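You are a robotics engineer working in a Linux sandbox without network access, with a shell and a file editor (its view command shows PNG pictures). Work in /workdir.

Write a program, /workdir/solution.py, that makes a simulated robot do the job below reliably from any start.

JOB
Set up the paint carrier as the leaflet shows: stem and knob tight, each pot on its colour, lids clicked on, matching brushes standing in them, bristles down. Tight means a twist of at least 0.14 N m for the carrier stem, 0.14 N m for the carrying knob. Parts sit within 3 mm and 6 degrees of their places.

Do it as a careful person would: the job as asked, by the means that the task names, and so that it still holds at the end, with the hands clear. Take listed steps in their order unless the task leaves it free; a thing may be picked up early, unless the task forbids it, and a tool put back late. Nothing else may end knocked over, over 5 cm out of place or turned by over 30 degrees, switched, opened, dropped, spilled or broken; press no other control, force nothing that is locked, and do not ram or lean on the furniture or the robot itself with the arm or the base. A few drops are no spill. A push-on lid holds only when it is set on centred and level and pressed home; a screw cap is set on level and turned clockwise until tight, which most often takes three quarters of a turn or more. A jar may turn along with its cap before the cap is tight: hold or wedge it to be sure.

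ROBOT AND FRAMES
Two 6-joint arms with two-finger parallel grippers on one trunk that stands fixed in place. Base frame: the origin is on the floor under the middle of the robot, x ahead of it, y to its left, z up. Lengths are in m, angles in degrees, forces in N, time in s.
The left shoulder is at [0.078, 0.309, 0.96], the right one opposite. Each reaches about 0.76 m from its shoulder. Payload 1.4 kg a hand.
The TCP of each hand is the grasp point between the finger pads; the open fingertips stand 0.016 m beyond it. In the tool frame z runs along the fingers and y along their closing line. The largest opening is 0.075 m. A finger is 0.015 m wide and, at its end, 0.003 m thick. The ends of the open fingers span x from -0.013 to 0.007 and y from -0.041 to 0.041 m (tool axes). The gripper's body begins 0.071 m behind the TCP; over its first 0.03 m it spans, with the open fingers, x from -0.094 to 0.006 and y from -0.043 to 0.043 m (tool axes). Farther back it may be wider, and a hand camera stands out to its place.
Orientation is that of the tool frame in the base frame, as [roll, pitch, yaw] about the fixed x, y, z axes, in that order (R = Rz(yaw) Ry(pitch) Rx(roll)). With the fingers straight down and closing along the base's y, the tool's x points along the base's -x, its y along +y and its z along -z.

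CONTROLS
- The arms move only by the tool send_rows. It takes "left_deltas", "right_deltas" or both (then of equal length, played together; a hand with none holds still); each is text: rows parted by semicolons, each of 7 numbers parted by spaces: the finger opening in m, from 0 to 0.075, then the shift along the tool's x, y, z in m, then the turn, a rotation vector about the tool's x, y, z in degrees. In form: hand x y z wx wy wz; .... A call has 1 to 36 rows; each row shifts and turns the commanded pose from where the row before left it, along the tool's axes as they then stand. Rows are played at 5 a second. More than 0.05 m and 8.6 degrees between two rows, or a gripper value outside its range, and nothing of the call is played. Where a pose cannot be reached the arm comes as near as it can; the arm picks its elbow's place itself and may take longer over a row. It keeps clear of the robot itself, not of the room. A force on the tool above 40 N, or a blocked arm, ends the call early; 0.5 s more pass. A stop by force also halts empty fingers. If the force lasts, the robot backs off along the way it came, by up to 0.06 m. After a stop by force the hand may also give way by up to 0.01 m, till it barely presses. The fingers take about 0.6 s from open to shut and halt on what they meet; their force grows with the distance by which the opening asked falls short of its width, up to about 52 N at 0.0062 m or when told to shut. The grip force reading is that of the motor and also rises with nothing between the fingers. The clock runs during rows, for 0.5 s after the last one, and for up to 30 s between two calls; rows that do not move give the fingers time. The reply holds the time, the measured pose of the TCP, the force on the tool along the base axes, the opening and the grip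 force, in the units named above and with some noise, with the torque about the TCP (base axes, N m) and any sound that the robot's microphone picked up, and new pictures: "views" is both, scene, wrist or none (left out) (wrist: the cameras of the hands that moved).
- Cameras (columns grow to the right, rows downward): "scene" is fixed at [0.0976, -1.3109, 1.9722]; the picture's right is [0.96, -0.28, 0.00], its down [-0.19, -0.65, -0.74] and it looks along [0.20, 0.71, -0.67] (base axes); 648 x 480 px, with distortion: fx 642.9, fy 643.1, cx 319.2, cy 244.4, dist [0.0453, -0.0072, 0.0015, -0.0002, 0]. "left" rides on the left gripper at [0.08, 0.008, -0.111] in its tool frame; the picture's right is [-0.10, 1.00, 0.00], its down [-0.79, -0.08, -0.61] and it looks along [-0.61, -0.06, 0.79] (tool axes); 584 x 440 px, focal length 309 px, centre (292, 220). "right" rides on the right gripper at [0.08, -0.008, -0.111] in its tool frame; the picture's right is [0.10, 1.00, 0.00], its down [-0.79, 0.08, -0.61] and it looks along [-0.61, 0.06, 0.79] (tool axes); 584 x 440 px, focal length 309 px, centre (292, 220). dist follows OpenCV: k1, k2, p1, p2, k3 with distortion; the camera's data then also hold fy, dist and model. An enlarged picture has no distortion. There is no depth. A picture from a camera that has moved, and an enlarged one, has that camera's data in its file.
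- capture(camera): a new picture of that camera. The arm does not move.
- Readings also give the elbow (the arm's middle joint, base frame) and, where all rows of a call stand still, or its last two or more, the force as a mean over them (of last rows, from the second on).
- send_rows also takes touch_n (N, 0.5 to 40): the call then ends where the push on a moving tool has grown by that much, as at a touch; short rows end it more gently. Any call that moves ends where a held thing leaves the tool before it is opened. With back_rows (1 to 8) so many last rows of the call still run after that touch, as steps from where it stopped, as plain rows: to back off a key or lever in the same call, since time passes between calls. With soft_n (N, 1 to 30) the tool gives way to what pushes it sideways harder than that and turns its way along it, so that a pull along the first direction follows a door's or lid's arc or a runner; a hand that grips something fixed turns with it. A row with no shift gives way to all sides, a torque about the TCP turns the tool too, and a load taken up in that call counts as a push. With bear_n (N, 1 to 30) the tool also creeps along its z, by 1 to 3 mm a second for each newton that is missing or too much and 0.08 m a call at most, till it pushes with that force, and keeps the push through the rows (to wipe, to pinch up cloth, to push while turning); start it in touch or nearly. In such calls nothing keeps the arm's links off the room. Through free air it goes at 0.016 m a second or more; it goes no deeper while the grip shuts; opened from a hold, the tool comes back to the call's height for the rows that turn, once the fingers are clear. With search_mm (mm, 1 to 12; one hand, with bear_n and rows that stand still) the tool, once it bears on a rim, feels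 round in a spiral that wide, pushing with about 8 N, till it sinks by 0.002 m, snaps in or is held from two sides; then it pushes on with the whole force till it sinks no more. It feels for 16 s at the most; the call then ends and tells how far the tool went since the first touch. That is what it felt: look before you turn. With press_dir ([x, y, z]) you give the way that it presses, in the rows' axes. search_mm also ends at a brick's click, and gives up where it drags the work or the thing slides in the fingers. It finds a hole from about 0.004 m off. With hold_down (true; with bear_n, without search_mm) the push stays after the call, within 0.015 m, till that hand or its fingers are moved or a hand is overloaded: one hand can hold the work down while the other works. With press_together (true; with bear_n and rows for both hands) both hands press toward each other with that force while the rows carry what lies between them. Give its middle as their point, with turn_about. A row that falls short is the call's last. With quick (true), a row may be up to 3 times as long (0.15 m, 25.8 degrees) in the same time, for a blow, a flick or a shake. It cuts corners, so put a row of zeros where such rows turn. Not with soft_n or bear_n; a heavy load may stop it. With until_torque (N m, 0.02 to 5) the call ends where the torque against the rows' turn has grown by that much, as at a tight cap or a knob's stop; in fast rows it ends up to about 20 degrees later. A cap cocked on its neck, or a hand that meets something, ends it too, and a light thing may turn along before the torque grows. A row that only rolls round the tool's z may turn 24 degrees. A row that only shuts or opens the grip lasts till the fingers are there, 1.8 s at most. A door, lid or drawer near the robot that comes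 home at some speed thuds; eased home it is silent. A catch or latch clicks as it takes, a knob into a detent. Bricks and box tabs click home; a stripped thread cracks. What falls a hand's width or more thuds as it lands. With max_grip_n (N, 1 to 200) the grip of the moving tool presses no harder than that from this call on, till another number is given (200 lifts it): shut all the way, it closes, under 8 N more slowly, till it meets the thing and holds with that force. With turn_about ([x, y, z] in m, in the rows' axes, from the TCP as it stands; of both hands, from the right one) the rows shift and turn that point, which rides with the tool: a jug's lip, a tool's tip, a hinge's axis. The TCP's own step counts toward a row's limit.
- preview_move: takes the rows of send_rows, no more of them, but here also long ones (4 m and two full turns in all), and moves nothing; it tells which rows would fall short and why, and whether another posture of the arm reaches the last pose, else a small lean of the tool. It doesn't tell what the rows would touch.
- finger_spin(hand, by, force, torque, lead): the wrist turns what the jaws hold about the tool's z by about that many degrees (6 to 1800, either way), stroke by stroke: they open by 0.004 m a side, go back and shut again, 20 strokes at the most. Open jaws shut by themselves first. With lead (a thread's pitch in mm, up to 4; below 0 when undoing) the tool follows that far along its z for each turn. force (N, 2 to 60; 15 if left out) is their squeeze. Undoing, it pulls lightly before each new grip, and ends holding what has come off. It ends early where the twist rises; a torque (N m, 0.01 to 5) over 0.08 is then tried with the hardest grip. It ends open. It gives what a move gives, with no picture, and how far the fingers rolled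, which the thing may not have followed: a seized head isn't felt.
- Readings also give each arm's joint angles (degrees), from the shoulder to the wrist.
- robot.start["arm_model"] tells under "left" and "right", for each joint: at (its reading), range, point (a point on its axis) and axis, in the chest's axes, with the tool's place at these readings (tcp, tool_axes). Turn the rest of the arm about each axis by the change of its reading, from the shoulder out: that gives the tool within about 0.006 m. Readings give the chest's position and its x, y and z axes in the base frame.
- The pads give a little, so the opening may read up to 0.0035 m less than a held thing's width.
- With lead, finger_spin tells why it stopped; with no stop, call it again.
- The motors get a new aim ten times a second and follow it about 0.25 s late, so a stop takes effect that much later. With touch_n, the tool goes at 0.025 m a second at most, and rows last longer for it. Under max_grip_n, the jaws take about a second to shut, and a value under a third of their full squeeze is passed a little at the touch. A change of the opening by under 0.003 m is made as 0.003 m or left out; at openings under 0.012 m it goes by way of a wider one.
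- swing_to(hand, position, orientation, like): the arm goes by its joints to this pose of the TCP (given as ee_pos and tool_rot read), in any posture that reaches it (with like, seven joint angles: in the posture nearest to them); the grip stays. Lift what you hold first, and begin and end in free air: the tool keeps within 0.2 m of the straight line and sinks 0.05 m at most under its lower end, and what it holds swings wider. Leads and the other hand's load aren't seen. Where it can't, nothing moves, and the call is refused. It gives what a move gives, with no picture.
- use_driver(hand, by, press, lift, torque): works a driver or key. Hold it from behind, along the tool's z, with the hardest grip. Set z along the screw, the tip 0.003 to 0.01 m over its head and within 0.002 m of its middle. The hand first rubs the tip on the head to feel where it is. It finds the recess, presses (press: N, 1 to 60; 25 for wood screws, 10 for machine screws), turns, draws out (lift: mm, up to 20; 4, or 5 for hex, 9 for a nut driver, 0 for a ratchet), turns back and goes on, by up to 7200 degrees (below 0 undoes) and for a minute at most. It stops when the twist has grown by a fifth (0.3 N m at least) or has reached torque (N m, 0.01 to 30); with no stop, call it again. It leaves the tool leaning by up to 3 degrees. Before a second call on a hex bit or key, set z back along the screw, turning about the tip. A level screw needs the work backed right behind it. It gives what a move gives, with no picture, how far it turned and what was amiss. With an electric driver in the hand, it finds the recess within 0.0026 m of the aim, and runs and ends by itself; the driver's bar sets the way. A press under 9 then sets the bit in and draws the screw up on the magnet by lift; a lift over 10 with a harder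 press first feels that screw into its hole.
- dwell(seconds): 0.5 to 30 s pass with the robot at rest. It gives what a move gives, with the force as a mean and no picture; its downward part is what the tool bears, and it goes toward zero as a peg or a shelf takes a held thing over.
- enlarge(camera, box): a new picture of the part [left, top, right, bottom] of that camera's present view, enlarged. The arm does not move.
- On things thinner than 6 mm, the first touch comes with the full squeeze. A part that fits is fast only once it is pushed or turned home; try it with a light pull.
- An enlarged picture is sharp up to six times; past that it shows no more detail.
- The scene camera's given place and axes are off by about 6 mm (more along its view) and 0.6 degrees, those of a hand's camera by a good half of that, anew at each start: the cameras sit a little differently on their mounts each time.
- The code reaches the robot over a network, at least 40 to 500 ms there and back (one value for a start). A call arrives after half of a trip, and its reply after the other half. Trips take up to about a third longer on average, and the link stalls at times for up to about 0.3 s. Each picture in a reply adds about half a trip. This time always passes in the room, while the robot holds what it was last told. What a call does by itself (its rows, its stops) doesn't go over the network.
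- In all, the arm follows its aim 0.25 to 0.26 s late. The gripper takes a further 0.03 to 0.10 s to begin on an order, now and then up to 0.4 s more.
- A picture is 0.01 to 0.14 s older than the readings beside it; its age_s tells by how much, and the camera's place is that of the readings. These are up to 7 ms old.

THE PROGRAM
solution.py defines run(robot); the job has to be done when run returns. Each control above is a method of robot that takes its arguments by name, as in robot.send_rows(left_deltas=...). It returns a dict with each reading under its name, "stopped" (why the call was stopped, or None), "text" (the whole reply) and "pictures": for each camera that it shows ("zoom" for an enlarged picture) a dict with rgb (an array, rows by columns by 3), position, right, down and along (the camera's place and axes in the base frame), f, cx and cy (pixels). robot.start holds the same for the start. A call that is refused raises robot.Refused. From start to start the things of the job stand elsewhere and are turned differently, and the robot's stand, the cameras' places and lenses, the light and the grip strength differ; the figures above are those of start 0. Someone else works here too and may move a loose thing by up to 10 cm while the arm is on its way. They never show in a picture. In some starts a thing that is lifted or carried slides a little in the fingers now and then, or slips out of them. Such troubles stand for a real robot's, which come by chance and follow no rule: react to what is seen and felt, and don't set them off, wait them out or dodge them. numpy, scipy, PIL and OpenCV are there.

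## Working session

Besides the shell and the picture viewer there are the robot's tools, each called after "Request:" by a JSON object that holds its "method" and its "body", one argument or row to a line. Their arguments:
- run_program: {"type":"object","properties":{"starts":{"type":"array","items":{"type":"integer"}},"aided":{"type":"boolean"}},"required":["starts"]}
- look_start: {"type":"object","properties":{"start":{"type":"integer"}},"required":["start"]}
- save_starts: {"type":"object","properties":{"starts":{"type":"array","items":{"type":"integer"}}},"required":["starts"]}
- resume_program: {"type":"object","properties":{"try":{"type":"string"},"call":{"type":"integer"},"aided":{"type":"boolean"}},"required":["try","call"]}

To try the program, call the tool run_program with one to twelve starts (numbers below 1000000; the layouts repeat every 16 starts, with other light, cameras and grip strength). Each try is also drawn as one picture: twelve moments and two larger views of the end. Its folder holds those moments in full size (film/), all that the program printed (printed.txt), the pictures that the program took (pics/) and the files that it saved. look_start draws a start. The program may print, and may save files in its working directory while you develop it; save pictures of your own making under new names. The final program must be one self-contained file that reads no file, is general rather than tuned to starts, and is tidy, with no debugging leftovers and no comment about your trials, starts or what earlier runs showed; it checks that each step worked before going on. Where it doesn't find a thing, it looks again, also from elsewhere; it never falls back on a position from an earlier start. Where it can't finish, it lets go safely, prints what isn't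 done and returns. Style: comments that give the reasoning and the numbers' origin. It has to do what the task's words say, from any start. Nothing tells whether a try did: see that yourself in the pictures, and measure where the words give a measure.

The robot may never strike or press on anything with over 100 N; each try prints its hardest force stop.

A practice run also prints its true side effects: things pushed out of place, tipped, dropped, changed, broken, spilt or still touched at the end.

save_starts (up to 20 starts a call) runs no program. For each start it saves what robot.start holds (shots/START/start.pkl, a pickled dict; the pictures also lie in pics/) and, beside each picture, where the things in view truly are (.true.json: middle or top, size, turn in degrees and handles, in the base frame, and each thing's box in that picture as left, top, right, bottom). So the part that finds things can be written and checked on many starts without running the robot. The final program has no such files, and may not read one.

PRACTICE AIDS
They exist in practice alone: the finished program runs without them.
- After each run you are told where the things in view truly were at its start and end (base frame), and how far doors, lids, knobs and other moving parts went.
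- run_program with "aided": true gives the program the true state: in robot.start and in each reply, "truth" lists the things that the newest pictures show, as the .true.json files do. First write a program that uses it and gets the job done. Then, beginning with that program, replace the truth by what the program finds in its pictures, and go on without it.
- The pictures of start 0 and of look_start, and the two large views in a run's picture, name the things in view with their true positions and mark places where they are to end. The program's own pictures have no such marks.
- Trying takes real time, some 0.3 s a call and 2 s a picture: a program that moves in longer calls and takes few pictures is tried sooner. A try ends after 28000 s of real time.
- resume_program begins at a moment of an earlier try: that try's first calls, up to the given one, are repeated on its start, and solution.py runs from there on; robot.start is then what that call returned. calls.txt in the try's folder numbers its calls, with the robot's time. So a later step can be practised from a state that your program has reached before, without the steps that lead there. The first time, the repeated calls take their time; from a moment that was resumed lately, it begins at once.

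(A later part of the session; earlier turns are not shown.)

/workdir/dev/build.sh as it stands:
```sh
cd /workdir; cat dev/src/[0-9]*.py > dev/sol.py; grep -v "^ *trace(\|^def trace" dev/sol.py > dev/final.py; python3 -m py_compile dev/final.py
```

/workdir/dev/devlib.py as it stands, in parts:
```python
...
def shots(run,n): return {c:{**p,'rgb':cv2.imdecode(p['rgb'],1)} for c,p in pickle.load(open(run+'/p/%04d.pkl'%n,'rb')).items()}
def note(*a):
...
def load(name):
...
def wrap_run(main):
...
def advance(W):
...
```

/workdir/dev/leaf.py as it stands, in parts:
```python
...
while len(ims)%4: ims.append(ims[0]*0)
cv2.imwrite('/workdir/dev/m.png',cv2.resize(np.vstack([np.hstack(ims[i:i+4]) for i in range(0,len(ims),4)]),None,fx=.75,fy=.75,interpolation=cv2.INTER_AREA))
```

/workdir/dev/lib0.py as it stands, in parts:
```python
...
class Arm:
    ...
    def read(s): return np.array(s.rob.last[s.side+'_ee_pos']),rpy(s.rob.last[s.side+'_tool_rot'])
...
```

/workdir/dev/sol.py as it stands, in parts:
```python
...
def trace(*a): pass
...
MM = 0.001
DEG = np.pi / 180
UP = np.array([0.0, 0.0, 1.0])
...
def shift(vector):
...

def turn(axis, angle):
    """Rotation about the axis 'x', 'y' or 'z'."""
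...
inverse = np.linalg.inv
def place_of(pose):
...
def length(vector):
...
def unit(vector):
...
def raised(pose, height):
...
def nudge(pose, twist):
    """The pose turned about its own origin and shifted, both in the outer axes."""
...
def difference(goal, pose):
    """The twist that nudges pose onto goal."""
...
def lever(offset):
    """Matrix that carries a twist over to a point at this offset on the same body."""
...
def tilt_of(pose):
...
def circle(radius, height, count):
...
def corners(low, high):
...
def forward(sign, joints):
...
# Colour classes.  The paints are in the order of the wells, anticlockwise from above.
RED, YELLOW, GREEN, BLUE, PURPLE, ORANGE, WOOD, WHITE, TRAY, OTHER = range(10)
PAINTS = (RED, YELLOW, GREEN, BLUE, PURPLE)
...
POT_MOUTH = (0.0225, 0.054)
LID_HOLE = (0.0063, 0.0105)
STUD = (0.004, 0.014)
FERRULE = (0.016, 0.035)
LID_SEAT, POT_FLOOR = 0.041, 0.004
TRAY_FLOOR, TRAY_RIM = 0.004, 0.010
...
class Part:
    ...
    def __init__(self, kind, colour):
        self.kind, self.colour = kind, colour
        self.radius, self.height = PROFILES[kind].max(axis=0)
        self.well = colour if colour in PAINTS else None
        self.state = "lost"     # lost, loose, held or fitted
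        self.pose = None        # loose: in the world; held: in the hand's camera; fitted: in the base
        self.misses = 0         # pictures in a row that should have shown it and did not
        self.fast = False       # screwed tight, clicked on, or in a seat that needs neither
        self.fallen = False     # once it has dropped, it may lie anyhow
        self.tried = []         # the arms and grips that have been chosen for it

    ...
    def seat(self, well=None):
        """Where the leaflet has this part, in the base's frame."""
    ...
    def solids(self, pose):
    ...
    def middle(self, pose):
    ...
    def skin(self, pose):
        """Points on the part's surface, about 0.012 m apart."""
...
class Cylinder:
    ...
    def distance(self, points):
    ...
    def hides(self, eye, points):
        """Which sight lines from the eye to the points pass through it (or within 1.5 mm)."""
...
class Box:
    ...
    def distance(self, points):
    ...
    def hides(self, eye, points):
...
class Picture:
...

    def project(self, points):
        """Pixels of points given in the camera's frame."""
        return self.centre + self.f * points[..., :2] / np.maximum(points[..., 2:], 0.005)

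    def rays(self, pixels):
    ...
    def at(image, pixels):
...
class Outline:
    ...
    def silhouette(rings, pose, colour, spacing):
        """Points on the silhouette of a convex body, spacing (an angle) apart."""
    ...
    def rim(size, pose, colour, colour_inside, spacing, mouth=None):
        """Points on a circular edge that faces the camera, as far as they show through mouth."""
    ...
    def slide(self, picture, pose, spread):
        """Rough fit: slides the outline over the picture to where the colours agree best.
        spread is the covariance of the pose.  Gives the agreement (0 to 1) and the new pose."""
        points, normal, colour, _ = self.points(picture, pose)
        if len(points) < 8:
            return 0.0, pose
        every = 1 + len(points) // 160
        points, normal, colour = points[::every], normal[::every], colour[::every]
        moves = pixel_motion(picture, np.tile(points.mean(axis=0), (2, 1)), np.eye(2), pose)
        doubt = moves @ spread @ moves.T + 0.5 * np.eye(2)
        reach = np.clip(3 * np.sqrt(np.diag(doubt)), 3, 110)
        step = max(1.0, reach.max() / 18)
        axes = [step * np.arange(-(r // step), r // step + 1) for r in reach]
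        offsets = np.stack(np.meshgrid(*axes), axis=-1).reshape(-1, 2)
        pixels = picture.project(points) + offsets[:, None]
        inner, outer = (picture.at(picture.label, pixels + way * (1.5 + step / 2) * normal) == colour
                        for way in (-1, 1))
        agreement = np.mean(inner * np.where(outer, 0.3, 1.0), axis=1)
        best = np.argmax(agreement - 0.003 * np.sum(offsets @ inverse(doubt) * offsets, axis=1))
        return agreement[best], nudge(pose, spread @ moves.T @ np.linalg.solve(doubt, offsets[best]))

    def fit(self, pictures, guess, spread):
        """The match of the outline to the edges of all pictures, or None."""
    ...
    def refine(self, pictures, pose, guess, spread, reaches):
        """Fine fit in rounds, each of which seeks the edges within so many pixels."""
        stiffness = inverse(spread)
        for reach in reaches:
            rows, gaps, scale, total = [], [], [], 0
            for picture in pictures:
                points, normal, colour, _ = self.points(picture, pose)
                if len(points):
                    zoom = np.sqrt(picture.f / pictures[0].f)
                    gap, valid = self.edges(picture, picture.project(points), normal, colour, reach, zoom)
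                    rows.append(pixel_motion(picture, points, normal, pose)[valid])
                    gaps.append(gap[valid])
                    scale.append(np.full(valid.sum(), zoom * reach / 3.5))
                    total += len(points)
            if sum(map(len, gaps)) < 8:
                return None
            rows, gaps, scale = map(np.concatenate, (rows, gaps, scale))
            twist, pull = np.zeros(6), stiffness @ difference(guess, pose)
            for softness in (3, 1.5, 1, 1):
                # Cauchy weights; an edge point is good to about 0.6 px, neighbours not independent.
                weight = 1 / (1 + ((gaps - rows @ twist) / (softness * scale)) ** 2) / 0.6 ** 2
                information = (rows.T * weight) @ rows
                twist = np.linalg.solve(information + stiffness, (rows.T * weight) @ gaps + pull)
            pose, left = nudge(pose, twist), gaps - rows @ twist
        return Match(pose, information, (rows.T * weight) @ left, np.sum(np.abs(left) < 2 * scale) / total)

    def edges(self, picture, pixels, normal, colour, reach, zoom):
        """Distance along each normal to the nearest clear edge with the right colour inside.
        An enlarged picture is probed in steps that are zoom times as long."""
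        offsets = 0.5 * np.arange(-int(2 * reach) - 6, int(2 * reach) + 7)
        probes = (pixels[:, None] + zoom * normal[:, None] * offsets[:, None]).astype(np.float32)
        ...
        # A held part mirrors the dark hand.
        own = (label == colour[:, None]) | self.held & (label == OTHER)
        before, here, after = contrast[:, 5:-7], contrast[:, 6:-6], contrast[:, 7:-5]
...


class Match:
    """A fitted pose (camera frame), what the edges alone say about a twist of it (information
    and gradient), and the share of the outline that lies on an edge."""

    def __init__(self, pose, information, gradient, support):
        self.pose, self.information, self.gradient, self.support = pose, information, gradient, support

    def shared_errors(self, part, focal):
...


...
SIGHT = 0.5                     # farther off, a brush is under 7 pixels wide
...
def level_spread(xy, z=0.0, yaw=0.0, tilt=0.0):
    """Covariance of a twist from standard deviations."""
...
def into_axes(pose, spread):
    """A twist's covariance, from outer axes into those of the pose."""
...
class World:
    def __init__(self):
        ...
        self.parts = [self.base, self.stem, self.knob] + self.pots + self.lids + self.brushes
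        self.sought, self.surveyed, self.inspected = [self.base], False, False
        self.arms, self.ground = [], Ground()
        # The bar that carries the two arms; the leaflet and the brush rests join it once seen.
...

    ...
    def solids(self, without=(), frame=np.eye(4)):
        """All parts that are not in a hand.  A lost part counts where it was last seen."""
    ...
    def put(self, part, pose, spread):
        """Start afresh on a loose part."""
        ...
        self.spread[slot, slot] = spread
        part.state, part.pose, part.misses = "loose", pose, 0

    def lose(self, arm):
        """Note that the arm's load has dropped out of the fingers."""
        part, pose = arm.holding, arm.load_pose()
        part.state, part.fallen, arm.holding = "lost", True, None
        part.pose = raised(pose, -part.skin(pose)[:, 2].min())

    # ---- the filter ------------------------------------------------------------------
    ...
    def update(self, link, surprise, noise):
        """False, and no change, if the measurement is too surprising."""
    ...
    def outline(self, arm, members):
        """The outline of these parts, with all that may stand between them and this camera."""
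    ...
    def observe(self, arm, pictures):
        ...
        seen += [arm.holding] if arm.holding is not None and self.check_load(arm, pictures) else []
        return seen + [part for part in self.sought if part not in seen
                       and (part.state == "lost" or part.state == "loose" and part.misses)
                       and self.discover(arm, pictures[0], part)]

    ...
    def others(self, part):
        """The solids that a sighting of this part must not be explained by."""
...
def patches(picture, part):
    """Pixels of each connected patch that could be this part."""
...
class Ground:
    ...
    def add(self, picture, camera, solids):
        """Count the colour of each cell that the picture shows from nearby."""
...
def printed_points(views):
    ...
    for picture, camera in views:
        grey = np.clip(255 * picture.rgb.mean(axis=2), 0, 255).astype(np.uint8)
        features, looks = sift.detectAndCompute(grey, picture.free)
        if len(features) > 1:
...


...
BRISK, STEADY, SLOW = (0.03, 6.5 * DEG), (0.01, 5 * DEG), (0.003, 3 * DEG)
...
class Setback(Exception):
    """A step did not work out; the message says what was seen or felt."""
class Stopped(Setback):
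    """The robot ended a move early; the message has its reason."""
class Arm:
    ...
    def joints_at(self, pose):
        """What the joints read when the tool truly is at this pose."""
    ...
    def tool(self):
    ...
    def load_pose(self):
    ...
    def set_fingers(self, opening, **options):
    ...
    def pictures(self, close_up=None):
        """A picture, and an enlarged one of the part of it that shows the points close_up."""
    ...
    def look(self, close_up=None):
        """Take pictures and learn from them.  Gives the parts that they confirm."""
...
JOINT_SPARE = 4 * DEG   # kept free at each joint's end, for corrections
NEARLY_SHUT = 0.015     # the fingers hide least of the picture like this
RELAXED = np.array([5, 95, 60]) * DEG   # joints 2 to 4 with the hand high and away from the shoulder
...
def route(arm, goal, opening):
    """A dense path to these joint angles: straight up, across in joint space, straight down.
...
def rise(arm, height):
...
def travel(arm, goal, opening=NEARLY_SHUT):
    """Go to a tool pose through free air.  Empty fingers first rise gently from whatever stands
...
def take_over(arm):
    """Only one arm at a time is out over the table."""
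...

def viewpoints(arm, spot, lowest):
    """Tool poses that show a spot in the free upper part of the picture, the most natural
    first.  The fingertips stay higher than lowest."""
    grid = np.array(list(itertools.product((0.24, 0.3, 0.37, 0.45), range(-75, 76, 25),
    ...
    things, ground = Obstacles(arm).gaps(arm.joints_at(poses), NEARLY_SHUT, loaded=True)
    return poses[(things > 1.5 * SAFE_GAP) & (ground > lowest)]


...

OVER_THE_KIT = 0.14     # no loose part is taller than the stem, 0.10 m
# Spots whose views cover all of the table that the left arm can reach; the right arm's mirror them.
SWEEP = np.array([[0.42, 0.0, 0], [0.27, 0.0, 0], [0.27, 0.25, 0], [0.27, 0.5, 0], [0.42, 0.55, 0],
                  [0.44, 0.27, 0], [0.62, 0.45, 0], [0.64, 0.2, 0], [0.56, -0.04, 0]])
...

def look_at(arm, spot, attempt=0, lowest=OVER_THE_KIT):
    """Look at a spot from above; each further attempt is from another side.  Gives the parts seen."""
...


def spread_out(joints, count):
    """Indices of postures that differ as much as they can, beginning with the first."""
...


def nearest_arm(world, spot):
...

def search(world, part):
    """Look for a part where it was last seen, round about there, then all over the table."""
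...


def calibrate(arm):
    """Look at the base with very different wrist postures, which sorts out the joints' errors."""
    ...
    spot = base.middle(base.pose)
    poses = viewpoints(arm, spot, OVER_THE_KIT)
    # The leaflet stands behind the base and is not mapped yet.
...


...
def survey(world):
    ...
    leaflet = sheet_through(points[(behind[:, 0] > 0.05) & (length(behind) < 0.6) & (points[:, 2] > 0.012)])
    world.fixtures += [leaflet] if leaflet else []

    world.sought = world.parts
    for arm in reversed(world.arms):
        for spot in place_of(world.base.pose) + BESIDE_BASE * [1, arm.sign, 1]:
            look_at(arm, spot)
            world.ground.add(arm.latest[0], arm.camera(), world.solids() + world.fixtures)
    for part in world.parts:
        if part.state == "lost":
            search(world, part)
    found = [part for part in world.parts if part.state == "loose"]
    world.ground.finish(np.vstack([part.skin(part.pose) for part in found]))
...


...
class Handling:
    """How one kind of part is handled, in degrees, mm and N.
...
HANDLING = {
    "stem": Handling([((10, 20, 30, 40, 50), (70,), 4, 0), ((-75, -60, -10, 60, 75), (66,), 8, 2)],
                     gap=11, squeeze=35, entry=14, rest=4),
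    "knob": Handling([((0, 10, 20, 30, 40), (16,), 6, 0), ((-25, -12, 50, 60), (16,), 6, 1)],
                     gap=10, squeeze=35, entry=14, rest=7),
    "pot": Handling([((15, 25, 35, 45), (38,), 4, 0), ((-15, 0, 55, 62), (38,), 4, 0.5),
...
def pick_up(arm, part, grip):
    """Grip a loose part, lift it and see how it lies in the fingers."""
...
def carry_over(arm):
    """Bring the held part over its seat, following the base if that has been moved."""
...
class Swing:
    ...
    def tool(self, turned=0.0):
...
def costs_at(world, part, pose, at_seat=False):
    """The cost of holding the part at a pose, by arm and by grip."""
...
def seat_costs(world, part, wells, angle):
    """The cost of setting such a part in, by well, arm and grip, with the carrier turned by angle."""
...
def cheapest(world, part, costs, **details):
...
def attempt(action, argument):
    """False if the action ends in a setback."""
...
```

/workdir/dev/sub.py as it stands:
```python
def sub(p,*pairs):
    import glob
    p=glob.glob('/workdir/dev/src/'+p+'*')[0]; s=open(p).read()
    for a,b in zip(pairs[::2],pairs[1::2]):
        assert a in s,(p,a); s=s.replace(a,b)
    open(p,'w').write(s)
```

```bash
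cd /workdir; python3 - <<'E'
import sys; sys.path.insert(0,'/workdir/dev')
from sub import sub
sub('10','''# The elbow is straight at 14 degrees; nearer to that than 22 its angle is ill-conditioned.
JOINT_LOW = np.array([-148, -88, 22, -88, 2, -118]) * DEG''','''# The elbow is straight at 14 degrees; near that, forces reckoned from the motors mean nothing.
JOINT_LOW = np.array([-148, -88, 27, -88, 2, -118]) * DEG''')
sub('70','''    "brush": Handling([((-46, -54, -62), (84, 126), 10, 0), ((-75, -60, -45, 45, 60, 75), (90, 120), 14, 3)],
                      gap=7, squeeze=25, entry=50, rest=0),''','''    "brush": Handling([((-62, -55), (84,), 10, 0), ((-75, -65, -55, 45, 60, 75), (84, 105), 14, 4)],
                      gap=7, squeeze=25, entry=50, rest=0),''')
E
sh dev/build.sh
cat >> dev/devlib.py <<'E'
# ---- emulated slip-outs: the fingers open for a moment in the middle of a carry
DROPS={}
_follow=Arm.follow
def follow(self,path,pace,rest=0,**o):
    p=self.holding
    if p is not None and pace is BRISK and DROPS.get(p.kind):
        fr=DROPS[p.kind].pop(0)
        if fr is not None:
            d=np.r_[0,np.cumsum(length(np.diff(place_of(forward(self.sign,path)),axis=0)))]; k=max(2,np.searchsorted(d,fr*d[-1]))
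            _follow(self,path[:k],pace); note('DROP',str(p),place_of(self.load_pose()))
            self.grip=self.opening+0.006; _follow(self,path[k-1:k+2],pace,1); self.set_fingers(0)
            raise Stopped('the held thing left the tool (emulated)')
    return _follow(self,path,pace,rest,**o)
Arm.follow=follow
E
cat > solution.py <<'E'
import sys; sys.path.insert(0,'/workdir/dev')
from devlib import *
def main(robot):
    W=World(); W.arms=[Arm(robot,s,W) for s in ('right','left')]
    sol.advance(W); rng=np.random.default_rng(int(abs(robot.start['left_ee_pos'][0])*1e4))
    for p in [W.stem,W.knob]+W.pots[:3]+W.lids[:4]+W.brushes[3:]:
        try:
            c=costs_at(W,p,p.pose); well=p.colour if p.colour in PAINTS else 0 if p.kind=='lid' else None
            c2=c+seat_costs(W,p,[well],0)[0]
            if not np.isfinite(c2).any(): continue
            m=cheapest(W,p,c2); pick_up(m.arm,p,HANDLING[p.kind].grips[m.grip]); p.well=well
            DROPS[p.kind]=[rng.uniform(.1,.8)]
            try: carry_over(m.arm)
            except Stopped: pass
            a=m.arm; W.lose(a); W.sought=[q for q in W.sought if q is not p]; a.set_fingers(.015); rise(a,OVER_THE_KIT-a.tool()[2,3])
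            spot=p.middle(p.pose)*[1,1,0]
            for k in range(3): look_at(a,spot,k)
        except Setback as e:
            note('SETBACK',e)
            for a in W.arms: attempt(free_hand,a)
    for a in W.arms: attempt(park,a)
run=wrap_run(main)
E
```

```text
(no output)
```

Request:
{"method": "run_program", "body": {
  "starts": [1,6,11,101],
  "aided": true
}}

```text
start 1: the program ran to its end; ended at 509 s after 305 calls; force stops 0; side effects: none; picture: runs/028_start1/film.png
truly, at the start (base frame, m): carrier base middle [0.414, -0.109, 0.761], turned 129.0 degrees; red pot middle [0.56, 0.34, 0.771], turned 179.0 degrees; red stubby brush middle [0.501, -0.362, 0.756], turned -90.0 degrees; yellow pot middle [0.433, 0.142, 0.771], turned -88.0 degrees; yellow stubby brush middle [0.501, -0.458, 0.756], turned -90.0 degrees; green pot middle [0.497, 0.234, 0.771], turned 29.0 degrees; green stubby brush middle [0.501, -0.314, 0.756], turned -90.0 degrees; blue pot middle [0.427, 0.314, 0.771], turned -88.0 degrees; blue stubby brush middle [0.501, -0.41, 0.756], turned -90.0 degrees; purple pot middle [0.513, 0.125, 0.771], turned -12.0 degrees; purple stubby brush middle [0.501, -0.506, 0.756], turned -90.0 degrees; funnel lid middle [0.322, 0.31, 0.752], turned 92.0 degrees; funnel lid middle [0.325, 0.224, 0.752], turned 92.0 degrees; funnel lid middle [0.328, 0.138, 0.752], turned 92.0 degrees; funnel lid middle [0.34, -0.324, 0.752], turned 90.0 degrees; funnel lid middle [0.34, -0.41, 0.752], turned 90.0 degrees
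truly, at the end (base frame, m): carrier base middle [0.414, -0.109, 0.761], turned 129.0 degrees; red pot middle [0.563, 0.128, 0.771], turned 177.0 degrees; red stubby brush middle [0.501, -0.362, 0.756], turned -90.0 degrees; yellow pot middle [0.404, 0.17, 0.768], turned -174.0 degrees; yellow stubby brush middle [0.501, -0.458, 0.756], turned -90.0 degrees; green pot middle [0.455, 0.014, 0.767], turned 3.0 degrees; green stubby brush middle [0.501, -0.314, 0.756], turned -90.0 degrees; blue pot middle [0.427, 0.314, 0.771], turned -88.0 degrees; blue stubby brush middle [0.384, -0.247, 0.746], turned 76.0 degrees; purple pot middle [0.514, 0.126, 0.771], turned -10.0 degrees; purple stubby brush middle [0.504, -0.481, 0.75], turned 77.0 degrees; funnel lid middle [0.5, 0.076, 0.767], turned 16.0 degrees; funnel lid middle [0.562, 0.029, 0.748], turned 27.0 degrees; funnel lid middle [0.354, 0.111, 0.757], turned 89.0 degrees; funnel lid middle [0.461, -0.161, 0.776], turned 89.0 degrees; funnel lid middle [0.34, -0.41, 0.752], turned 90.0 degrees

start 6: the program ran to its end; ended at 526 s after 306 calls; force stops 0; side effects: none; picture: runs/028_start6/film.png
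truly, at the start (base frame, m): carrier base middle [0.387, -0.114, 0.761], turned -161.0 degrees; red pot middle [0.545, 0.276, 0.771], turned -90.0 degrees; red stubby brush middle [0.502, -0.361, 0.756], turned -86.0 degrees; yellow pot middle [0.44, 0.104, 0.771], turned -90.0 degrees; yellow stubby brush middle [0.508, -0.457, 0.756], turned -86.0 degrees; green pot middle [0.56, 0.093, 0.771], turned -61.0 degrees; green stubby brush middle [0.498, -0.313, 0.756], turned -86.0 degrees; blue pot middle [0.44, 0.276, 0.771], turned -90.0 degrees; blue stubby brush middle [0.505, -0.409, 0.756], turned -86.0 degrees; purple pot middle [0.729, 0.158, 0.767], turned 137.0 degrees; purple stubby brush middle [0.511, -0.505, 0.756], turned -86.0 degrees; funnel lid middle [0.335, 0.276, 0.752], turned 90.0 degrees; funnel lid middle [0.335, 0.19, 0.752], turned 90.0 degrees; funnel lid middle [0.335, 0.104, 0.752], turned 90.0 degrees; funnel lid middle [0.338, -0.334, 0.752], turned 94.0 degrees; funnel lid middle [0.325, -0.443, 0.752], turned -10.0 degrees
truly, at the end (base frame, m): carrier base middle [0.387, -0.114, 0.761], turned -161.0 degrees; red pot middle [0.565, 0.261, 0.768], turned 6.0 degrees; red stubby brush middle [0.502, -0.363, 0.756], turned -86.0 degrees; yellow pot middle [0.417, 0.135, 0.771], turned -88.0 degrees; yellow stubby brush middle [0.507, -0.459, 0.757], turned -87.0 degrees; green pot middle [0.584, -0.011, 0.764], turned -92.0 degrees; green stubby brush middle [0.499, -0.315, 0.756], turned -86.0 degrees; blue pot middle [0.44, 0.276, 0.771], turned -90.0 degrees; blue stubby brush middle [0.448, -0.233, 0.746], turned -100.0 degrees; purple pot middle [0.729, 0.158, 0.767], turned 137.0 degrees; purple stubby brush middle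 [0.522, -0.431, 0.754], turned -100.0 degrees; funnel lid middle [0.421, 0.042, 0.76], turned -40.0 degrees; funnel lid middle [0.414, 0.084, 0.752], turned 73.0 degrees; funnel lid middle [0.356, 0.092, 0.752], turned -69.0 degrees; funnel lid middle [0.325, -0.444, 0.752], turned -10.0 degrees; carrier stem middle [0.523, 0.078, 0.763], turned 2.0 degrees

start 11: the program ran to its end; ended at 540 s after 310 calls; force stops 0; side effects: none; picture: runs/028_start11/film.png
truly, at the start (base frame, m): carrier base middle [0.498, -0.008, 0.761], turned -105.0 degrees; red pot middle [0.558, 0.402, 0.771], turned 105.0 degrees; red stubby brush middle [0.554, -0.254, 0.756], turned -88.0 degrees; yellow pot middle [0.493, 0.231, 0.771], turned -89.0 degrees; yellow stubby brush middle [0.557, -0.35, 0.756], turned -88.0 degrees; green pot middle [0.562, 0.286, 0.771], turned -159.0 degrees; green stubby brush middle [0.552, -0.207, 0.756], turned -88.0 degrees; blue pot middle [0.489, 0.403, 0.771], turned -89.0 degrees; blue stubby brush middle [0.555, -0.302, 0.756], turned -88.0 degrees; purple pot middle [0.566, 0.21, 0.771], turned 14.0 degrees; purple stubby brush middle [0.559, -0.398, 0.756], turned -88.0 degrees; funnel lid middle [0.384, 0.4, 0.752], turned 91.0 degrees; funnel lid middle [0.386, 0.314, 0.752], turned 91.0 degrees; funnel lid middle [0.388, 0.228, 0.752], turned 91.0 degrees; funnel lid middle [0.391, -0.222, 0.752], turned 92.0 degrees; funnel lid middle [0.394, -0.308, 0.752], turned 92.0 degrees
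truly, at the end (base frame, m): carrier base middle [0.498, -0.008, 0.761], turned -105.0 degrees; red pot middle [0.494, 0.088, 0.795], turned 62.0 degrees; red stubby brush middle [0.556, -0.251, 0.756], turned -87.0 degrees; yellow pot middle [0.492, 0.23, 0.771], turned -89.0 degrees; yellow stubby brush middle [0.56, -0.347, 0.756], turned -87.0 degrees; green pot middle [0.558, 0.008, 0.786], turned -170.0 degrees; green stubby brush middle [0.553, -0.203, 0.756], turned -87.0 degrees; blue pot middle [0.489, 0.403, 0.771], turned -89.0 degrees; blue stubby brush middle [0.629, -0.139, 0.746], turned -77.0 degrees; purple pot middle [0.566, 0.207, 0.771], turned 14.0 degrees; purple stubby brush middle [0.537, -0.061, 0.78], turned -31.0 degrees; funnel lid middle [0.42, 0.333, 0.762], turned 89.0 degrees; funnel lid middle [0.394, 0.304, 0.752], turned 92.0 degrees; funnel lid middle [0.451, 0.116, 0.748], turned 114.0 degrees; funnel lid middle [0.416, -0.147, 0.756], turned -147.0 degrees; funnel lid middle [0.397, -0.307, 0.752], turned 93.0 degrees

start 101: the program ran to its end; ended at 567 s after 282 calls; force stops 0; side effects: none; picture: runs/028_start101/film.png
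truly, at the start (base frame, m): carrier base middle [0.467, 0.005, 0.761], turned -73.0 degrees; red pot middle [0.68, 0.429, 0.767], turned 14.0 degrees; red stubby brush middle [0.519, -0.282, 0.756], turned -96.0 degrees; yellow pot middle [0.44, 0.204, 0.771], turned -90.0 degrees; yellow stubby brush middle [0.509, -0.378, 0.756], turned -96.0 degrees; green pot middle [0.528, 0.305, 0.771], turned -178.0 degrees; green stubby brush middle [0.524, -0.234, 0.756], turned -96.0 degrees; blue pot middle [0.44, 0.376, 0.771], turned -90.0 degrees; blue stubby brush middle [0.514, -0.33, 0.756], turned -96.0 degrees; purple pot middle [0.725, 0.256, 0.767], turned -80.0 degrees; purple stubby brush middle [0.504, -0.425, 0.756], turned -96.0 degrees; funnel lid middle [0.335, 0.376, 0.752], turned 90.0 degrees; funnel lid middle [0.335, 0.29, 0.752], turned 90.0 degrees; funnel lid middle [0.335, 0.204, 0.752], turned 90.0 degrees; funnel lid middle [0.363, -0.228, 0.752], turned 84.0 degrees; funnel lid middle [0.34, -0.332, 0.752], turned -2.0 degrees
truly, at the end (base frame, m): carrier base middle [0.467, 0.005, 0.761], turned -73.0 degrees; red pot middle [0.597, 0.124, 0.767], turned -11.0 degrees; red stubby brush middle [0.519, -0.283, 0.756], turned -96.0 degrees; yellow pot middle [0.483, -0.037, 0.795], turned -118.0 degrees; yellow stubby brush middle [0.509, -0.379, 0.756], turned -96.0 degrees; green pot middle [0.402, 0.334, 0.768], turned -76.0 degrees; green stubby brush middle [0.524, -0.235, 0.756], turned -96.0 degrees; blue pot middle [0.441, 0.378, 0.771], turned -90.0 degrees; blue stubby brush middle [0.507, -0.33, 0.756], turned -96.0 degrees; purple pot middle [0.725, 0.256, 0.767], turned -80.0 degrees; purple stubby brush middle [0.516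, -0.364, 0.749], turned -98.0 degrees; funnel lid middle [0.464, 0.011, 0.783], turned 30.0 degrees; funnel lid middle [0.425, 0.074, 0.776], turned 63.0 degrees; funnel lid middle [0.327, 0.092, 0.748], turned 35.0 degrees; funnel lid middle [0.413, -0.097, 0.765], turned 104.0 degrees; funnel lid middle [0.335, -0.333, 0.752], turned -1.0 degrees
```

```bash
cd /workdir; cat > dev/ends.py <<'E'
# last true pose of each thing that is not as it began
import sys; sys.path.insert(0,'/workdir/dev')
from devlib import *
for r in sorted(glob.glob('/workdir/runs/%s_*'%sys.argv[1])):
    L=pickle.load(open(r+'/log.pkl','rb')); T={}
    for k,a,x in L:
        lids=[t for t in x.get('truth',[]) if 'lid' in t['name']]
        for t in x.get('truth',[]):
            if 'lid' not in t['name']: T[t['name']]=t
            elif t['tilt']>3 or t['centre'][2]>.753: T['lid%.2f%.2f'%tuple(t['centre'][:2])]=t
    print(r[-9:],[(n[:9],t['centre'],round(t['tilt'])) for n,t in T.items() if t['tilt']>3 and 'brush' not in n or 'knob' in n or 'stem' in n])
E
python3 dev/ends.py 028; grep -h "DROP\|SETB" runs/028_start1/notes.txt | tr '\n' ' '; ls runs/028_start1/film | tail -4; python3 - <<'E'
import cv2,glob,numpy as np,pickle
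ims=[]
for s in (1,6,11,101):
    im=cv2.imread('/workdir/runs/028_start%d/film.png'%s); print(im.shape)
L=pickle.load(open('/workdir/runs/028_start1/log.pkl','rb'))
print([x for k,a,x in L if k=='capture'][-1]['truth'][:2])
E
```

```text
28_start1 [('yellow po', [0.404, 0.17, 0.768], 90), ('lid0.350.', [0.354, 0.111, 0.757], 11), ('lid0.460.', [0.455, 0.058, 0.767], 90), ('lid0.500.', [0.5, 0.076, 0.767], 90), ('lid0.560.', [0.562, 0.029, 0.748], 180)]
_start101 [('green pot', [0.402, 0.334, 0.768], 91), ('lid0.330.', [0.327, 0.092, 0.748], 180), ('lid0.460.', [0.464, 0.011, 0.783], 163), ('lid0.41-0', [0.413, -0.097, 0.765], 44)]
8_start11 [('green pot', [0.558, 0.008, 0.786], 61), ('lid0.420.', [0.42, 0.333, 0.762], 21), ('lid0.42-0', [0.416, -0.147, 0.756], 163)]
28_start6 [('red pot', [0.565, 0.261, 0.768], 90), ('green pot', [0.584, -0.011, 0.764], 90), ('lid0.370.', [0.372, 0.104, 0.786], 46), ('lid0.370.', [0.374, 0.088, 0.762], 21), ('lid0.380.', [0.375, 0.088, 0.77], 48), ('lid0.410.', [0.414, 0.084, 0.752], 180), ('lid0.360.', [0.356, 0.092, 0.752], 180), ('lid0.420.', [0.421, 0.042, 0.76], 27)]
[80 129s] DROP stem [0.43 0.23 0.09] [101 165s] DROP knob [ 0.45 -0.2   0.12] [122 203s] DROP red pot [0.57 0.13 0.08] [144 237s] DROP yellow pot [0.43 0.11 0.05] [165 272s] DROP green pot [0.45 0.01 0.09] [187 305s] DROP lid [0.35 0.12 0.07] [208 342s] DROP lid [0.49 0.1  0.12] [229 376s] DROP lid [0.46 0.06 0.11] [252 414s] DROP lid [ 0.46 -0.16  0.07] [273 450s] DROP blue brush [ 0.48 -0.26  0.05] [294 486s] DROP purple brush [ 0.58 -0.47  0.05] 08_272s.png
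09_346s.png
10_434s.png
11_509s.png
(1000, 1280, 3)
(1000, 1280, 3)
(1000, 1280, 3)
(1000, 1280, 3)
[{'name': 'carrier base', 'centre': [0.414, -0.109, 0.761], 'size': [0.208, 0.208, 0.042], 'yaw': 129.0, 'tilt': 0, 'foot_top_z': [0.74, 0.782]}, {'name': 'red pot', 'centre': [0.563, 0.128, 0.771], 'size': [0.048, 0.048, 0.054], 'yaw': 177.0, 'tilt': 0, 'foot_top_z': [0.744, 0.798]}]
```

```bash
cd /workdir; python3 - <<'E'
import sys; sys.path.insert(0,'/workdir/dev')
from devlib import *
import re
ims=[]
for s in (1,6,11,101):
    r='/workdir/runs/028_start%d'%s; N=open(r+'/notes.txt').read().split('\n')
    looks=[int(l.split()[3]) for l in N if '] look' in l]; drops=[(int(l.split()[0][1:]),l) for l in N if 'DROP' in l]
    pick=[[n for n in looks if n>d][0] for d,l in drops if 'stem' in l or 'knob' in l]+[[n for n in looks if n>[d for d,l in drops if 'lid' in l][-2]][0]]
    for n in pick:
        im=list(shots(r,n).values())[0]['rgb'][:330,:,::-1].copy(); cv2.putText(im,'%d:%d'%(s,n),(5,18),0,.6,(0,0,255),2); ims.append(im)
while len(ims)%3: ims.append(ims[0]*0)
cv2.imwrite('/workdir/dev/m.png',np.vstack([np.hstack(ims[i:i+3]) for i in range(0,len(ims),3)]))
E
```

```text
(no output)
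```

View /workdir/dev/m.png

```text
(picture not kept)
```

```bash
cd /workdir; ls runs | tail -4; tail -20 dev/devlib.py | head -5; grep -n '"brush": Handling' -A1 dev/src/70_grips.py; python3 - <<'E'
import sys; sys.path.insert(0,'/workdir/dev')
from devlib import *
L=pickle.load(open('/workdir/runs/028_start1/log.pkl','rb'))
for s in (1,6,11,101):
    L=pickle.load(open('/workdir/runs/028_start%d/log.pkl'%s,'rb'))
    print(s,[(n,x['heard']) for n,(k,a,x) in enumerate(L) if x.get('heard')][:6])
    print(set(t['name'] for k,a,x in L for t in x.get('truth',[]) if 'pot' not in t['name'] and 'brush' not in t['name']))
E
```

```text
028_start1
028_start101
028_start11
028_start6
        T=[(t['name'][-8:],t['centre'],t['yaw'],t['tilt']) for t in l[2].get('truth',[]) if any(n in t['name'] for n in names) and (t['centre'][2]>.773 or 'base' in t['name'])]
        if T: return T
_adv=sol.advance
def advance(W):
    dump(W,'s/%04d.pkl'%(len(ROB[0].log)-1)); return _adv(W)
35:    "brush": Handling([((-62, -55), (84,), 10, 0), ((-75, -65, -55, 45, 60, 75), (84, 105), 14, 4)],
36-                      gap=7, squeeze=25, entry=50, rest=0),
1 [(81, 'thud')]
{'carrier base', 'funnel lid'}
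6 [(146, 'thud')]
{'carrier base', 'funnel lid'}
11 [(133, 'thud')]
{'carrier base', 'funnel lid'}
101 [(124, 'thud'), (146, 'thud')]
{'carrier base', 'funnel lid'}
```

```bash
cd /workdir; cp dev/sol.py /tmp/sol_old.py; cat > dev/src/62_strays.py <<'E'


# ======================================================================================
# Finding a part again.  One that has slipped from the hand or been knocked may lie anyhow
# and on anything, so its axis is sought in all directions and checked from several sides.
# ======================================================================================

class Sighting(Outline):
    """One part in an arm's latest pictures, outlined with the marks that tell its ends apart."""

    def __init__(self, arm, part):
        members = [(part, np.eye(4))]
        super().__init__(members, arm.world.outline(arm, members).in_the_way)
        self.world, self.part, self.pictures, self.camera = arm.world, part, arm.latest, arm.camera()

    def curves(self, part, pose, spacing):
        yield from super().curves(part, pose, spacing)
        for radius, height in UNDERSIDE.get(part.kind, ()):
            yield self.rim((radius, -height), pose @ turn("x", np.pi), part.colour, False, spacing)
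        if part.kind == "pot":
            yield self.rim((POT_MOUTH[0], POT_FLOOR), pose, ANY, True, spacing, POT_MOUTH)
        elif part.kind == "stem":
            stud = self.silhouette([(STUD[0], part.height), (STUD[0], part.height + STUD[1])], pose, ANY, spacing)
            shown = ~part.solids(pose)[0].hides(np.zeros(3), stud[0])
            yield [column[shown] for column in stud]

    def seeds(self):
        """Pixels at which the part may be.  A lid has the table's colour and the stem the
        base's, so for these, blobs of brightness count too: their faces, holes and stud."""
        picture = self.pictures[0]
        blobs = list(patches(picture, self.part))
        if self.part.kind in ("lid", "stem"):
            blobs += cv2.MSER_create(4, 30, 6000).detectRegions(picture.grey())[0]
        pixels = np.reshape([blob.mean(axis=0) for blob in sorted(blobs, key=len, reverse=True)], (-1, 2))
        nearby = cv2.blur(np.float32(picture.label == self.part.colour), (21, 21))
        pixels = pixels[(picture.at(picture.free, pixels) > 0) & (picture.at(nearby, pixels) > 0.2)]
        return pixels[~np.tril(cdist(pixels, pixels) < 10, -1).any(axis=1)]

    def spots(self):
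        """The part's middle for each seed, if it rests on what lies behind that pixel."""
        world, part = self.world, self.part
        alike = world.fixtures[:2] + world.solids([other for other in world.parts if other.state == "lost"
                                                   or other in (part, world.base) or other.colour != part.colour])
        for ray in unit(self.pictures[0].rays(self.seeds())) @ self.camera[:3, :3].T:
            points = place_of(self.camera) + np.outer(np.arange(0.1, SIGHT, 0.004), ray)
            hits = points[np.min([points[:, 2]] + [solid.distance(points) for solid in world.others(part)], axis=0) < 0]
            if len(hits) and all(solid.distance(hits[:1])[0] > 0.003 for solid in alike):
                yield hits[0] - ray * (min(part.radius, part.height / 2) + 0.006)

    def suspects(self, spot):
        """The poses near a spot that suit this picture best.  The axes that are tried lie on a
        golden-angle spiral, close enough to bring the part's ends within about 0.004 m."""
        part, into = self.part, inverse(self.camera)
        size = max(2 * part.radius, part.height)
        count = int((size / 0.006) ** 2)
        poses = (shift(spot) @ turn("z", 2.4 * np.arange(count)) @ turn("y", np.arccos(np.linspace(1, -1, count)))
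                 @ shift(-part.height / 2 * UP))
        slid = sorted((self.slide(self.pictures[0], into @ pose, level_spread(size / 5)) for pose in poses),
                      key=lambda item: -item[0])
        return [self.camera @ pose for agreement, pose in slid[:4] if agreement > 0.4]


def cross_check(sightings, pose):
    """Fit a pose to the sightings, twice round, each narrowing the doubt that the others left.
    Gives the number of contour points that speak for it, less 1.5 for each that does not,
    the number of sightings that bear it out, and the fitted pose."""
    part = sightings[0].part
    to_foot = lever(place_of(pose) - part.middle(pose))
    spread = to_foot @ level_spread(0.012, 0.012, 10 * DEG, 10 * DEG) @ to_foot.T
    camera_doubt = level_spread(1 * MM, 1 * MM, 1 * DEG, 1 * DEG)
    matches = {}
    for sighting in 2 * sightings:
        camera = sighting.camera
        guess, own = inverse(camera) @ pose, into_axes(camera, spread)
        match = matches[sighting] = sighting.fit(sighting.pictures, guess, own + camera_doubt)
        if match and match.support > 0.5:
            weight = match.information @ inverse(np.eye(6) + (own + camera_doubt) @ match.information)
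            pose = camera @ nudge(guess, own @ np.linalg.solve(own + camera_doubt, difference(match.pose, guess)))
            spread = into_axes(inverse(camera), own - own @ weight @ own)
    matches = list(filter(None, matches.values()))
    return (sum(match.count * (2.5 * match.support - 1.5) for match in matches),
            sum(match.support > 0.7 and match.count > 20 for match in matches), pose)


def locate(sightings, near=None):
    """The part's pose that these sightings bear out best, or None."""
    world, part, found = sightings[0].world, sightings[0].part, []
    for first, sighting in enumerate(sightings):
        order = sightings[first:] + sightings[:first]
        found += [cross_check(order, pose) for spot in sighting.spots() if near is None or length(spot - near) < 0.07
                  for pose in sighting.suspects(spot)]
    found = [(score, pose) for score, votes, pose in found if score > 0 and votes >= min(2, len(sightings))
             and all(solid.distance(part.middle(pose)[None])[0] > 0.002 for solid in world.others(part))]
    if not found:
        return None
    pose = max(found, key=lambda item: item[0])[1]
    reverse = pose @ shift(part.height * UP) @ turn("x", np.pi)
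    return max(cross_check(sightings, pose), cross_check(sightings, reverse), key=lambda item: item[0])[2]


def sightings_of(world, parts, spot, radius):
    """Look closely at what lies within a radius of a spot, from four sides.  Gives a list of
    sightings for each part."""
    arm, found = nearest_arm(world, spot), [[] for _ in parts]
    for attempt in range(4):
        if go_to_view(arm, spot, attempt):
            arm.look(spot + corners([-radius, -radius, 0], [radius, radius, 0]))
            for sightings, part in zip(found, parts):
                sightings.append(Sighting(arm, part))
    return found


def examine(world, part, spot):
    """Make out how the part lies near a spot.  False if it is not there."""
    part.state = "lost"
    world.sought.discard(part)
    sightings, = sightings_of(world, [part], spot, 0.015 + max(part.radius, part.height / 2))
    pose = locate(sightings, spot) if sightings else None
    trace("examine", str(part), spot, None if pose is None else (part.middle(pose) / MM, pose[:3, 2]))
    if pose is None:
        return False
    if in_place(world, part, pose):
        part.state, part.pose = "fitted", part.seat()
        part.fast |= HANDLING[part.kind].rest == 0
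        return True
    # A knob that leans by less than 25 degrees rolls back on its flat; the others show their tilt well.
    upright = tilt_of(pose) < (25 if part.kind == "knob" else 4) * DEG
    if upright:
        pose = shift(part.middle(pose) - part.height / 2 * UP)
    world.put(part, pose, level_spread(0.003, 0.002, 3 * DEG, 0.0 if upright else 3 * DEG))
    return True


def search(world, part):
    """Look for a part where it was last seen, round about there, then all over the table.
    Each search for it takes other viewpoints than the one before."""
    views, first = [], part.searches % 4
    part.searches += 1
    if part.pose is not None:
        spot = part.middle(part.pose) * [1, 1, 0]
        views += [(nearest_arm(world, spot), spot, first + attempt) for attempt in range(3)]
        views += [(nearest_arm(world, spot), spot + offset, first) for offset in circle(0.12, 0, 4)]
    views += [(arm, spot, first) for arm in world.arms for spot in SWEEP * [1, arm.sign, 1]]
    for arm, spot, attempt in views:
        if not go_to_view(arm, spot, attempt):
            continue
        if part in arm.look() and part in world.sought:
            return
        pose = None if part is world.base else locate([Sighting(arm, part)])
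        if pose is not None and examine(world, part, part.middle(pose)):
            return
    raise Setback(f"the {part} is nowhere to be seen")
E
python3 - <<'E'
import sys,re; sys.path.insert(0,'/workdir/dev')
from sub import sub
sub('10','''RED, YELLOW, GREEN, BLUE, PURPLE, ORANGE, WOOD, WHITE, TRAY, OTHER = range(10)''','''RED, YELLOW, GREEN, BLUE, PURPLE, ORANGE, WOOD, WHITE, TRAY, OTHER, ANY = range(11)''',
'''STUD = (0.004, 0.014)
''','''STUD = (0.004, 0.014)
UNDERSIDE = {"stem": [(0.0045, 0.0)], "knob": [(0.0045, 0.0)], "lid": [(0.025, 0.0), (0.0063, 0.002)]}
''',
'''        self.fallen = False     # once it has dropped, it may lie anyhow
''','''        self.searches = 0       # how often it had to be looked for
''')
sub('20','''    def project(self, points):''','''    def grey(self):
        return np.clip(230 * self.rgb.mean(axis=2), 0, 255).astype(np.uint8)

    def project(self, points):''',
'''        own = (label == colour[:, None]) | self.held & (label == OTHER)''','''        own = (label == colour[:, None]) | (colour[:, None] == ANY) | self.held & (label == OTHER)''',
'''        inner, outer = (picture.at(picture.label, pixels + way * (1.5 + step / 2) * normal) == colour
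                        for way in (-1, 1))
        agreement = np.mean(inner * np.where(outer, 0.3, 1.0), axis=1)
''','''        sides = np.array([pixels + way * (1.5 + step / 2) * normal for way in (-1, 1)])
        inner, outer = picture.at(picture.label, sides) == colour
        # In front of its own colour, a part shows only by its brightness.
        contrast = np.ptp(picture.at(picture.rgb[..., 1], sides), axis=0)
        agreement = np.mean(inner * np.where(outer, np.clip(10 * contrast, 0.3, 0.8), 1.0), axis=1)
''',
'''np.sum(np.abs(left) < 2 * scale) / total)''','''np.sum(np.abs(left) < 2 * scale) / total, total)''',
'''    and gradient), and the share of the outline that lies on an edge."""

    def __init__(self, pose, information, gradient, support):
        self.pose, self.information, self.gradient, self.support = pose, information, gradient, support
''','''    and gradient), the share of the outline's points that lie on an edge, and their count."""

    def __init__(self, pose, information, gradient, support, count):
        self.pose, self.information, self.gradient = pose, information, gradient
        self.support, self.count = support, count
''')
sub('35','''        grey = np.clip(255 * picture.rgb.mean(axis=2), 0, 255).astype(np.uint8)
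        features, looks = sift.detectAndCompute(grey, picture.free)''','''        features, looks = sift.detectAndCompute(picture.grey(), picture.free)''')
sub('30','''        self.sought, self.surveyed, self.inspected = [self.base], False, False
''','''        self.sought = {self.base}       # if one of these is missing, each picture is searched for it
        self.surveyed = self.inspected = False
''',
'''        part.state, part.pose, part.misses = "loose", pose, 0
''','''        part.state, part.pose, part.misses, part.fast = "loose", pose, 0, False
''',
'''    def lose(self, arm):
        """Note that the arm's load has dropped out of the fingers."""
        part, pose = arm.holding, arm.load_pose()
        part.state, part.fallen, arm.holding = "lost", True, None
        part.pose = raised(pose, -part.skin(pose)[:, 2].min())
''','''    def lose(self, part, pose):
        """Note that a part is somewhere near this pose, and no longer sure to be the right way up."""
        part.state, part.pose = "lost", pose
        self.sought.discard(part)
''',
'''        return seen + [part for part in self.sought if part not in seen
''','''        return seen + [part for part in self.parts if part in self.sought and part not in seen
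''')
s=open('/workdir/dev/src/60_survey.py').read()
a=s.index('def look_at('); b=s.index('def spread_out'); s=s[:a]+'''def go_to_view(arm, spot, attempt=0):
    """Take the camera over a spot; each further attempt is from another side.  False if it cannot."""
    take_over(arm)
    poses = viewpoints(arm, spot)
    if len(poses):
        for pose in poses[spread_out(arm.joints_at(poses), attempt + 3)[attempt:]]:
            if route(arm, arm.joints_at(pose), arm.opening) is not None:
                travel(arm, pose)
                return True
    return False


def look_at(arm, spot, attempt=0):
    return arm.look() if go_to_view(arm, spot, attempt) else []


'''+s[b:]
a=s.index('def search('); b=s.index('def calibrate'); s=s[:a]+s[b:]
s=s.replace('''OVER_THE_KIT = 0.14     # no loose part is taller than the stem, 0.10 m
''','').replace('viewpoints(arm, spot, OVER_THE_KIT)','viewpoints(arm, spot)')
s=s.replace('''    world.fixtures += [leaflet] if leaflet else []

    world.sought = world.parts
''','''    world.fixtures[1:] = [leaflet] if leaflet else []

    world.sought.update(world.parts)
''').replace('''            look_at(arm, spot)
            world.ground.add(arm.latest[0], arm.camera(), world.solids() + world.fixtures)
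    for part in world.parts:
        if part.state == "lost":
            search(world, part)
''','''            if go_to_view(arm, spot):
                arm.look()
                world.ground.add(arm.latest[0], arm.camera(), world.solids() + world.fixtures)
    for attempt, arm, spot in itertools.product(range(2), world.arms, SWEEP):
        if any(part.state == "lost" for part in world.parts):
            look_at(arm, spot * [1, arm.sign, 1], attempt)
''')
open('/workdir/dev/src/60_survey.py','w').write(s)
sub('50','''NEARLY_SHUT = 0.015 ''','''OVER_THE_KIT = 0.14     # no loose part is taller than the stem, 0.10 m
NEARLY_SHUT = 0.015 ''','def viewpoints(arm, spot, lowest):','def viewpoints(arm, spot):','The fingertips stay higher than lowest.','The fingertips stay over whatever has not been seen yet.','ground > lowest','ground > OVER_THE_KIT')
E
```

```text
Traceback (most recent call last):
  File "<stdin>", line 3, in <module>
  File "/workdir/dev/sub.py", line 5, in sub
    assert a in s,(p,a); s=s.replace(a,b)
           ^^^^^^
AssertionError: ('/workdir/dev/src/10_geometry.py', 'RED, YELLOW, GREEN, BLUE, PURPLE, ORANGE, WOOD, WHITE, TRAY, OTHER = range(10)')
```

```bash
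cd /workdir; ls dev/src; grep -n "OTHER = range\|^STUD\|self.fallen\|^class Part\|^class Box" dev/src/*.py; ls -la /tmp/sol_old.py
```

```text
00_head.py
05_trace.py
10_geometry.py
20_vision.py
30_world.py
35_ground.py
40_arm.py
50_paths.py
60_survey.py
62_strays.py
65_check.py
70_grips.py
80_skills.py
85_screw.py
90_plan.py
dev/src/20_vision.py:10:RED, YELLOW, GREEN, BLUE, PURPLE, ORANGE, WOOD, WHITE, TRAY, OTHER = range(10)
dev/src/20_vision.py:30:STUD = (0.004, 0.014)
dev/src/20_vision.py:43:class Part:
dev/src/20_vision.py:54:        self.fallen = False     # once it has dropped, it may lie anyhow
dev/src/20_vision.py:110:class Box:
-rw-r--r-- 1 agent agent 107477 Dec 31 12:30 /tmp/sol_old.py
```

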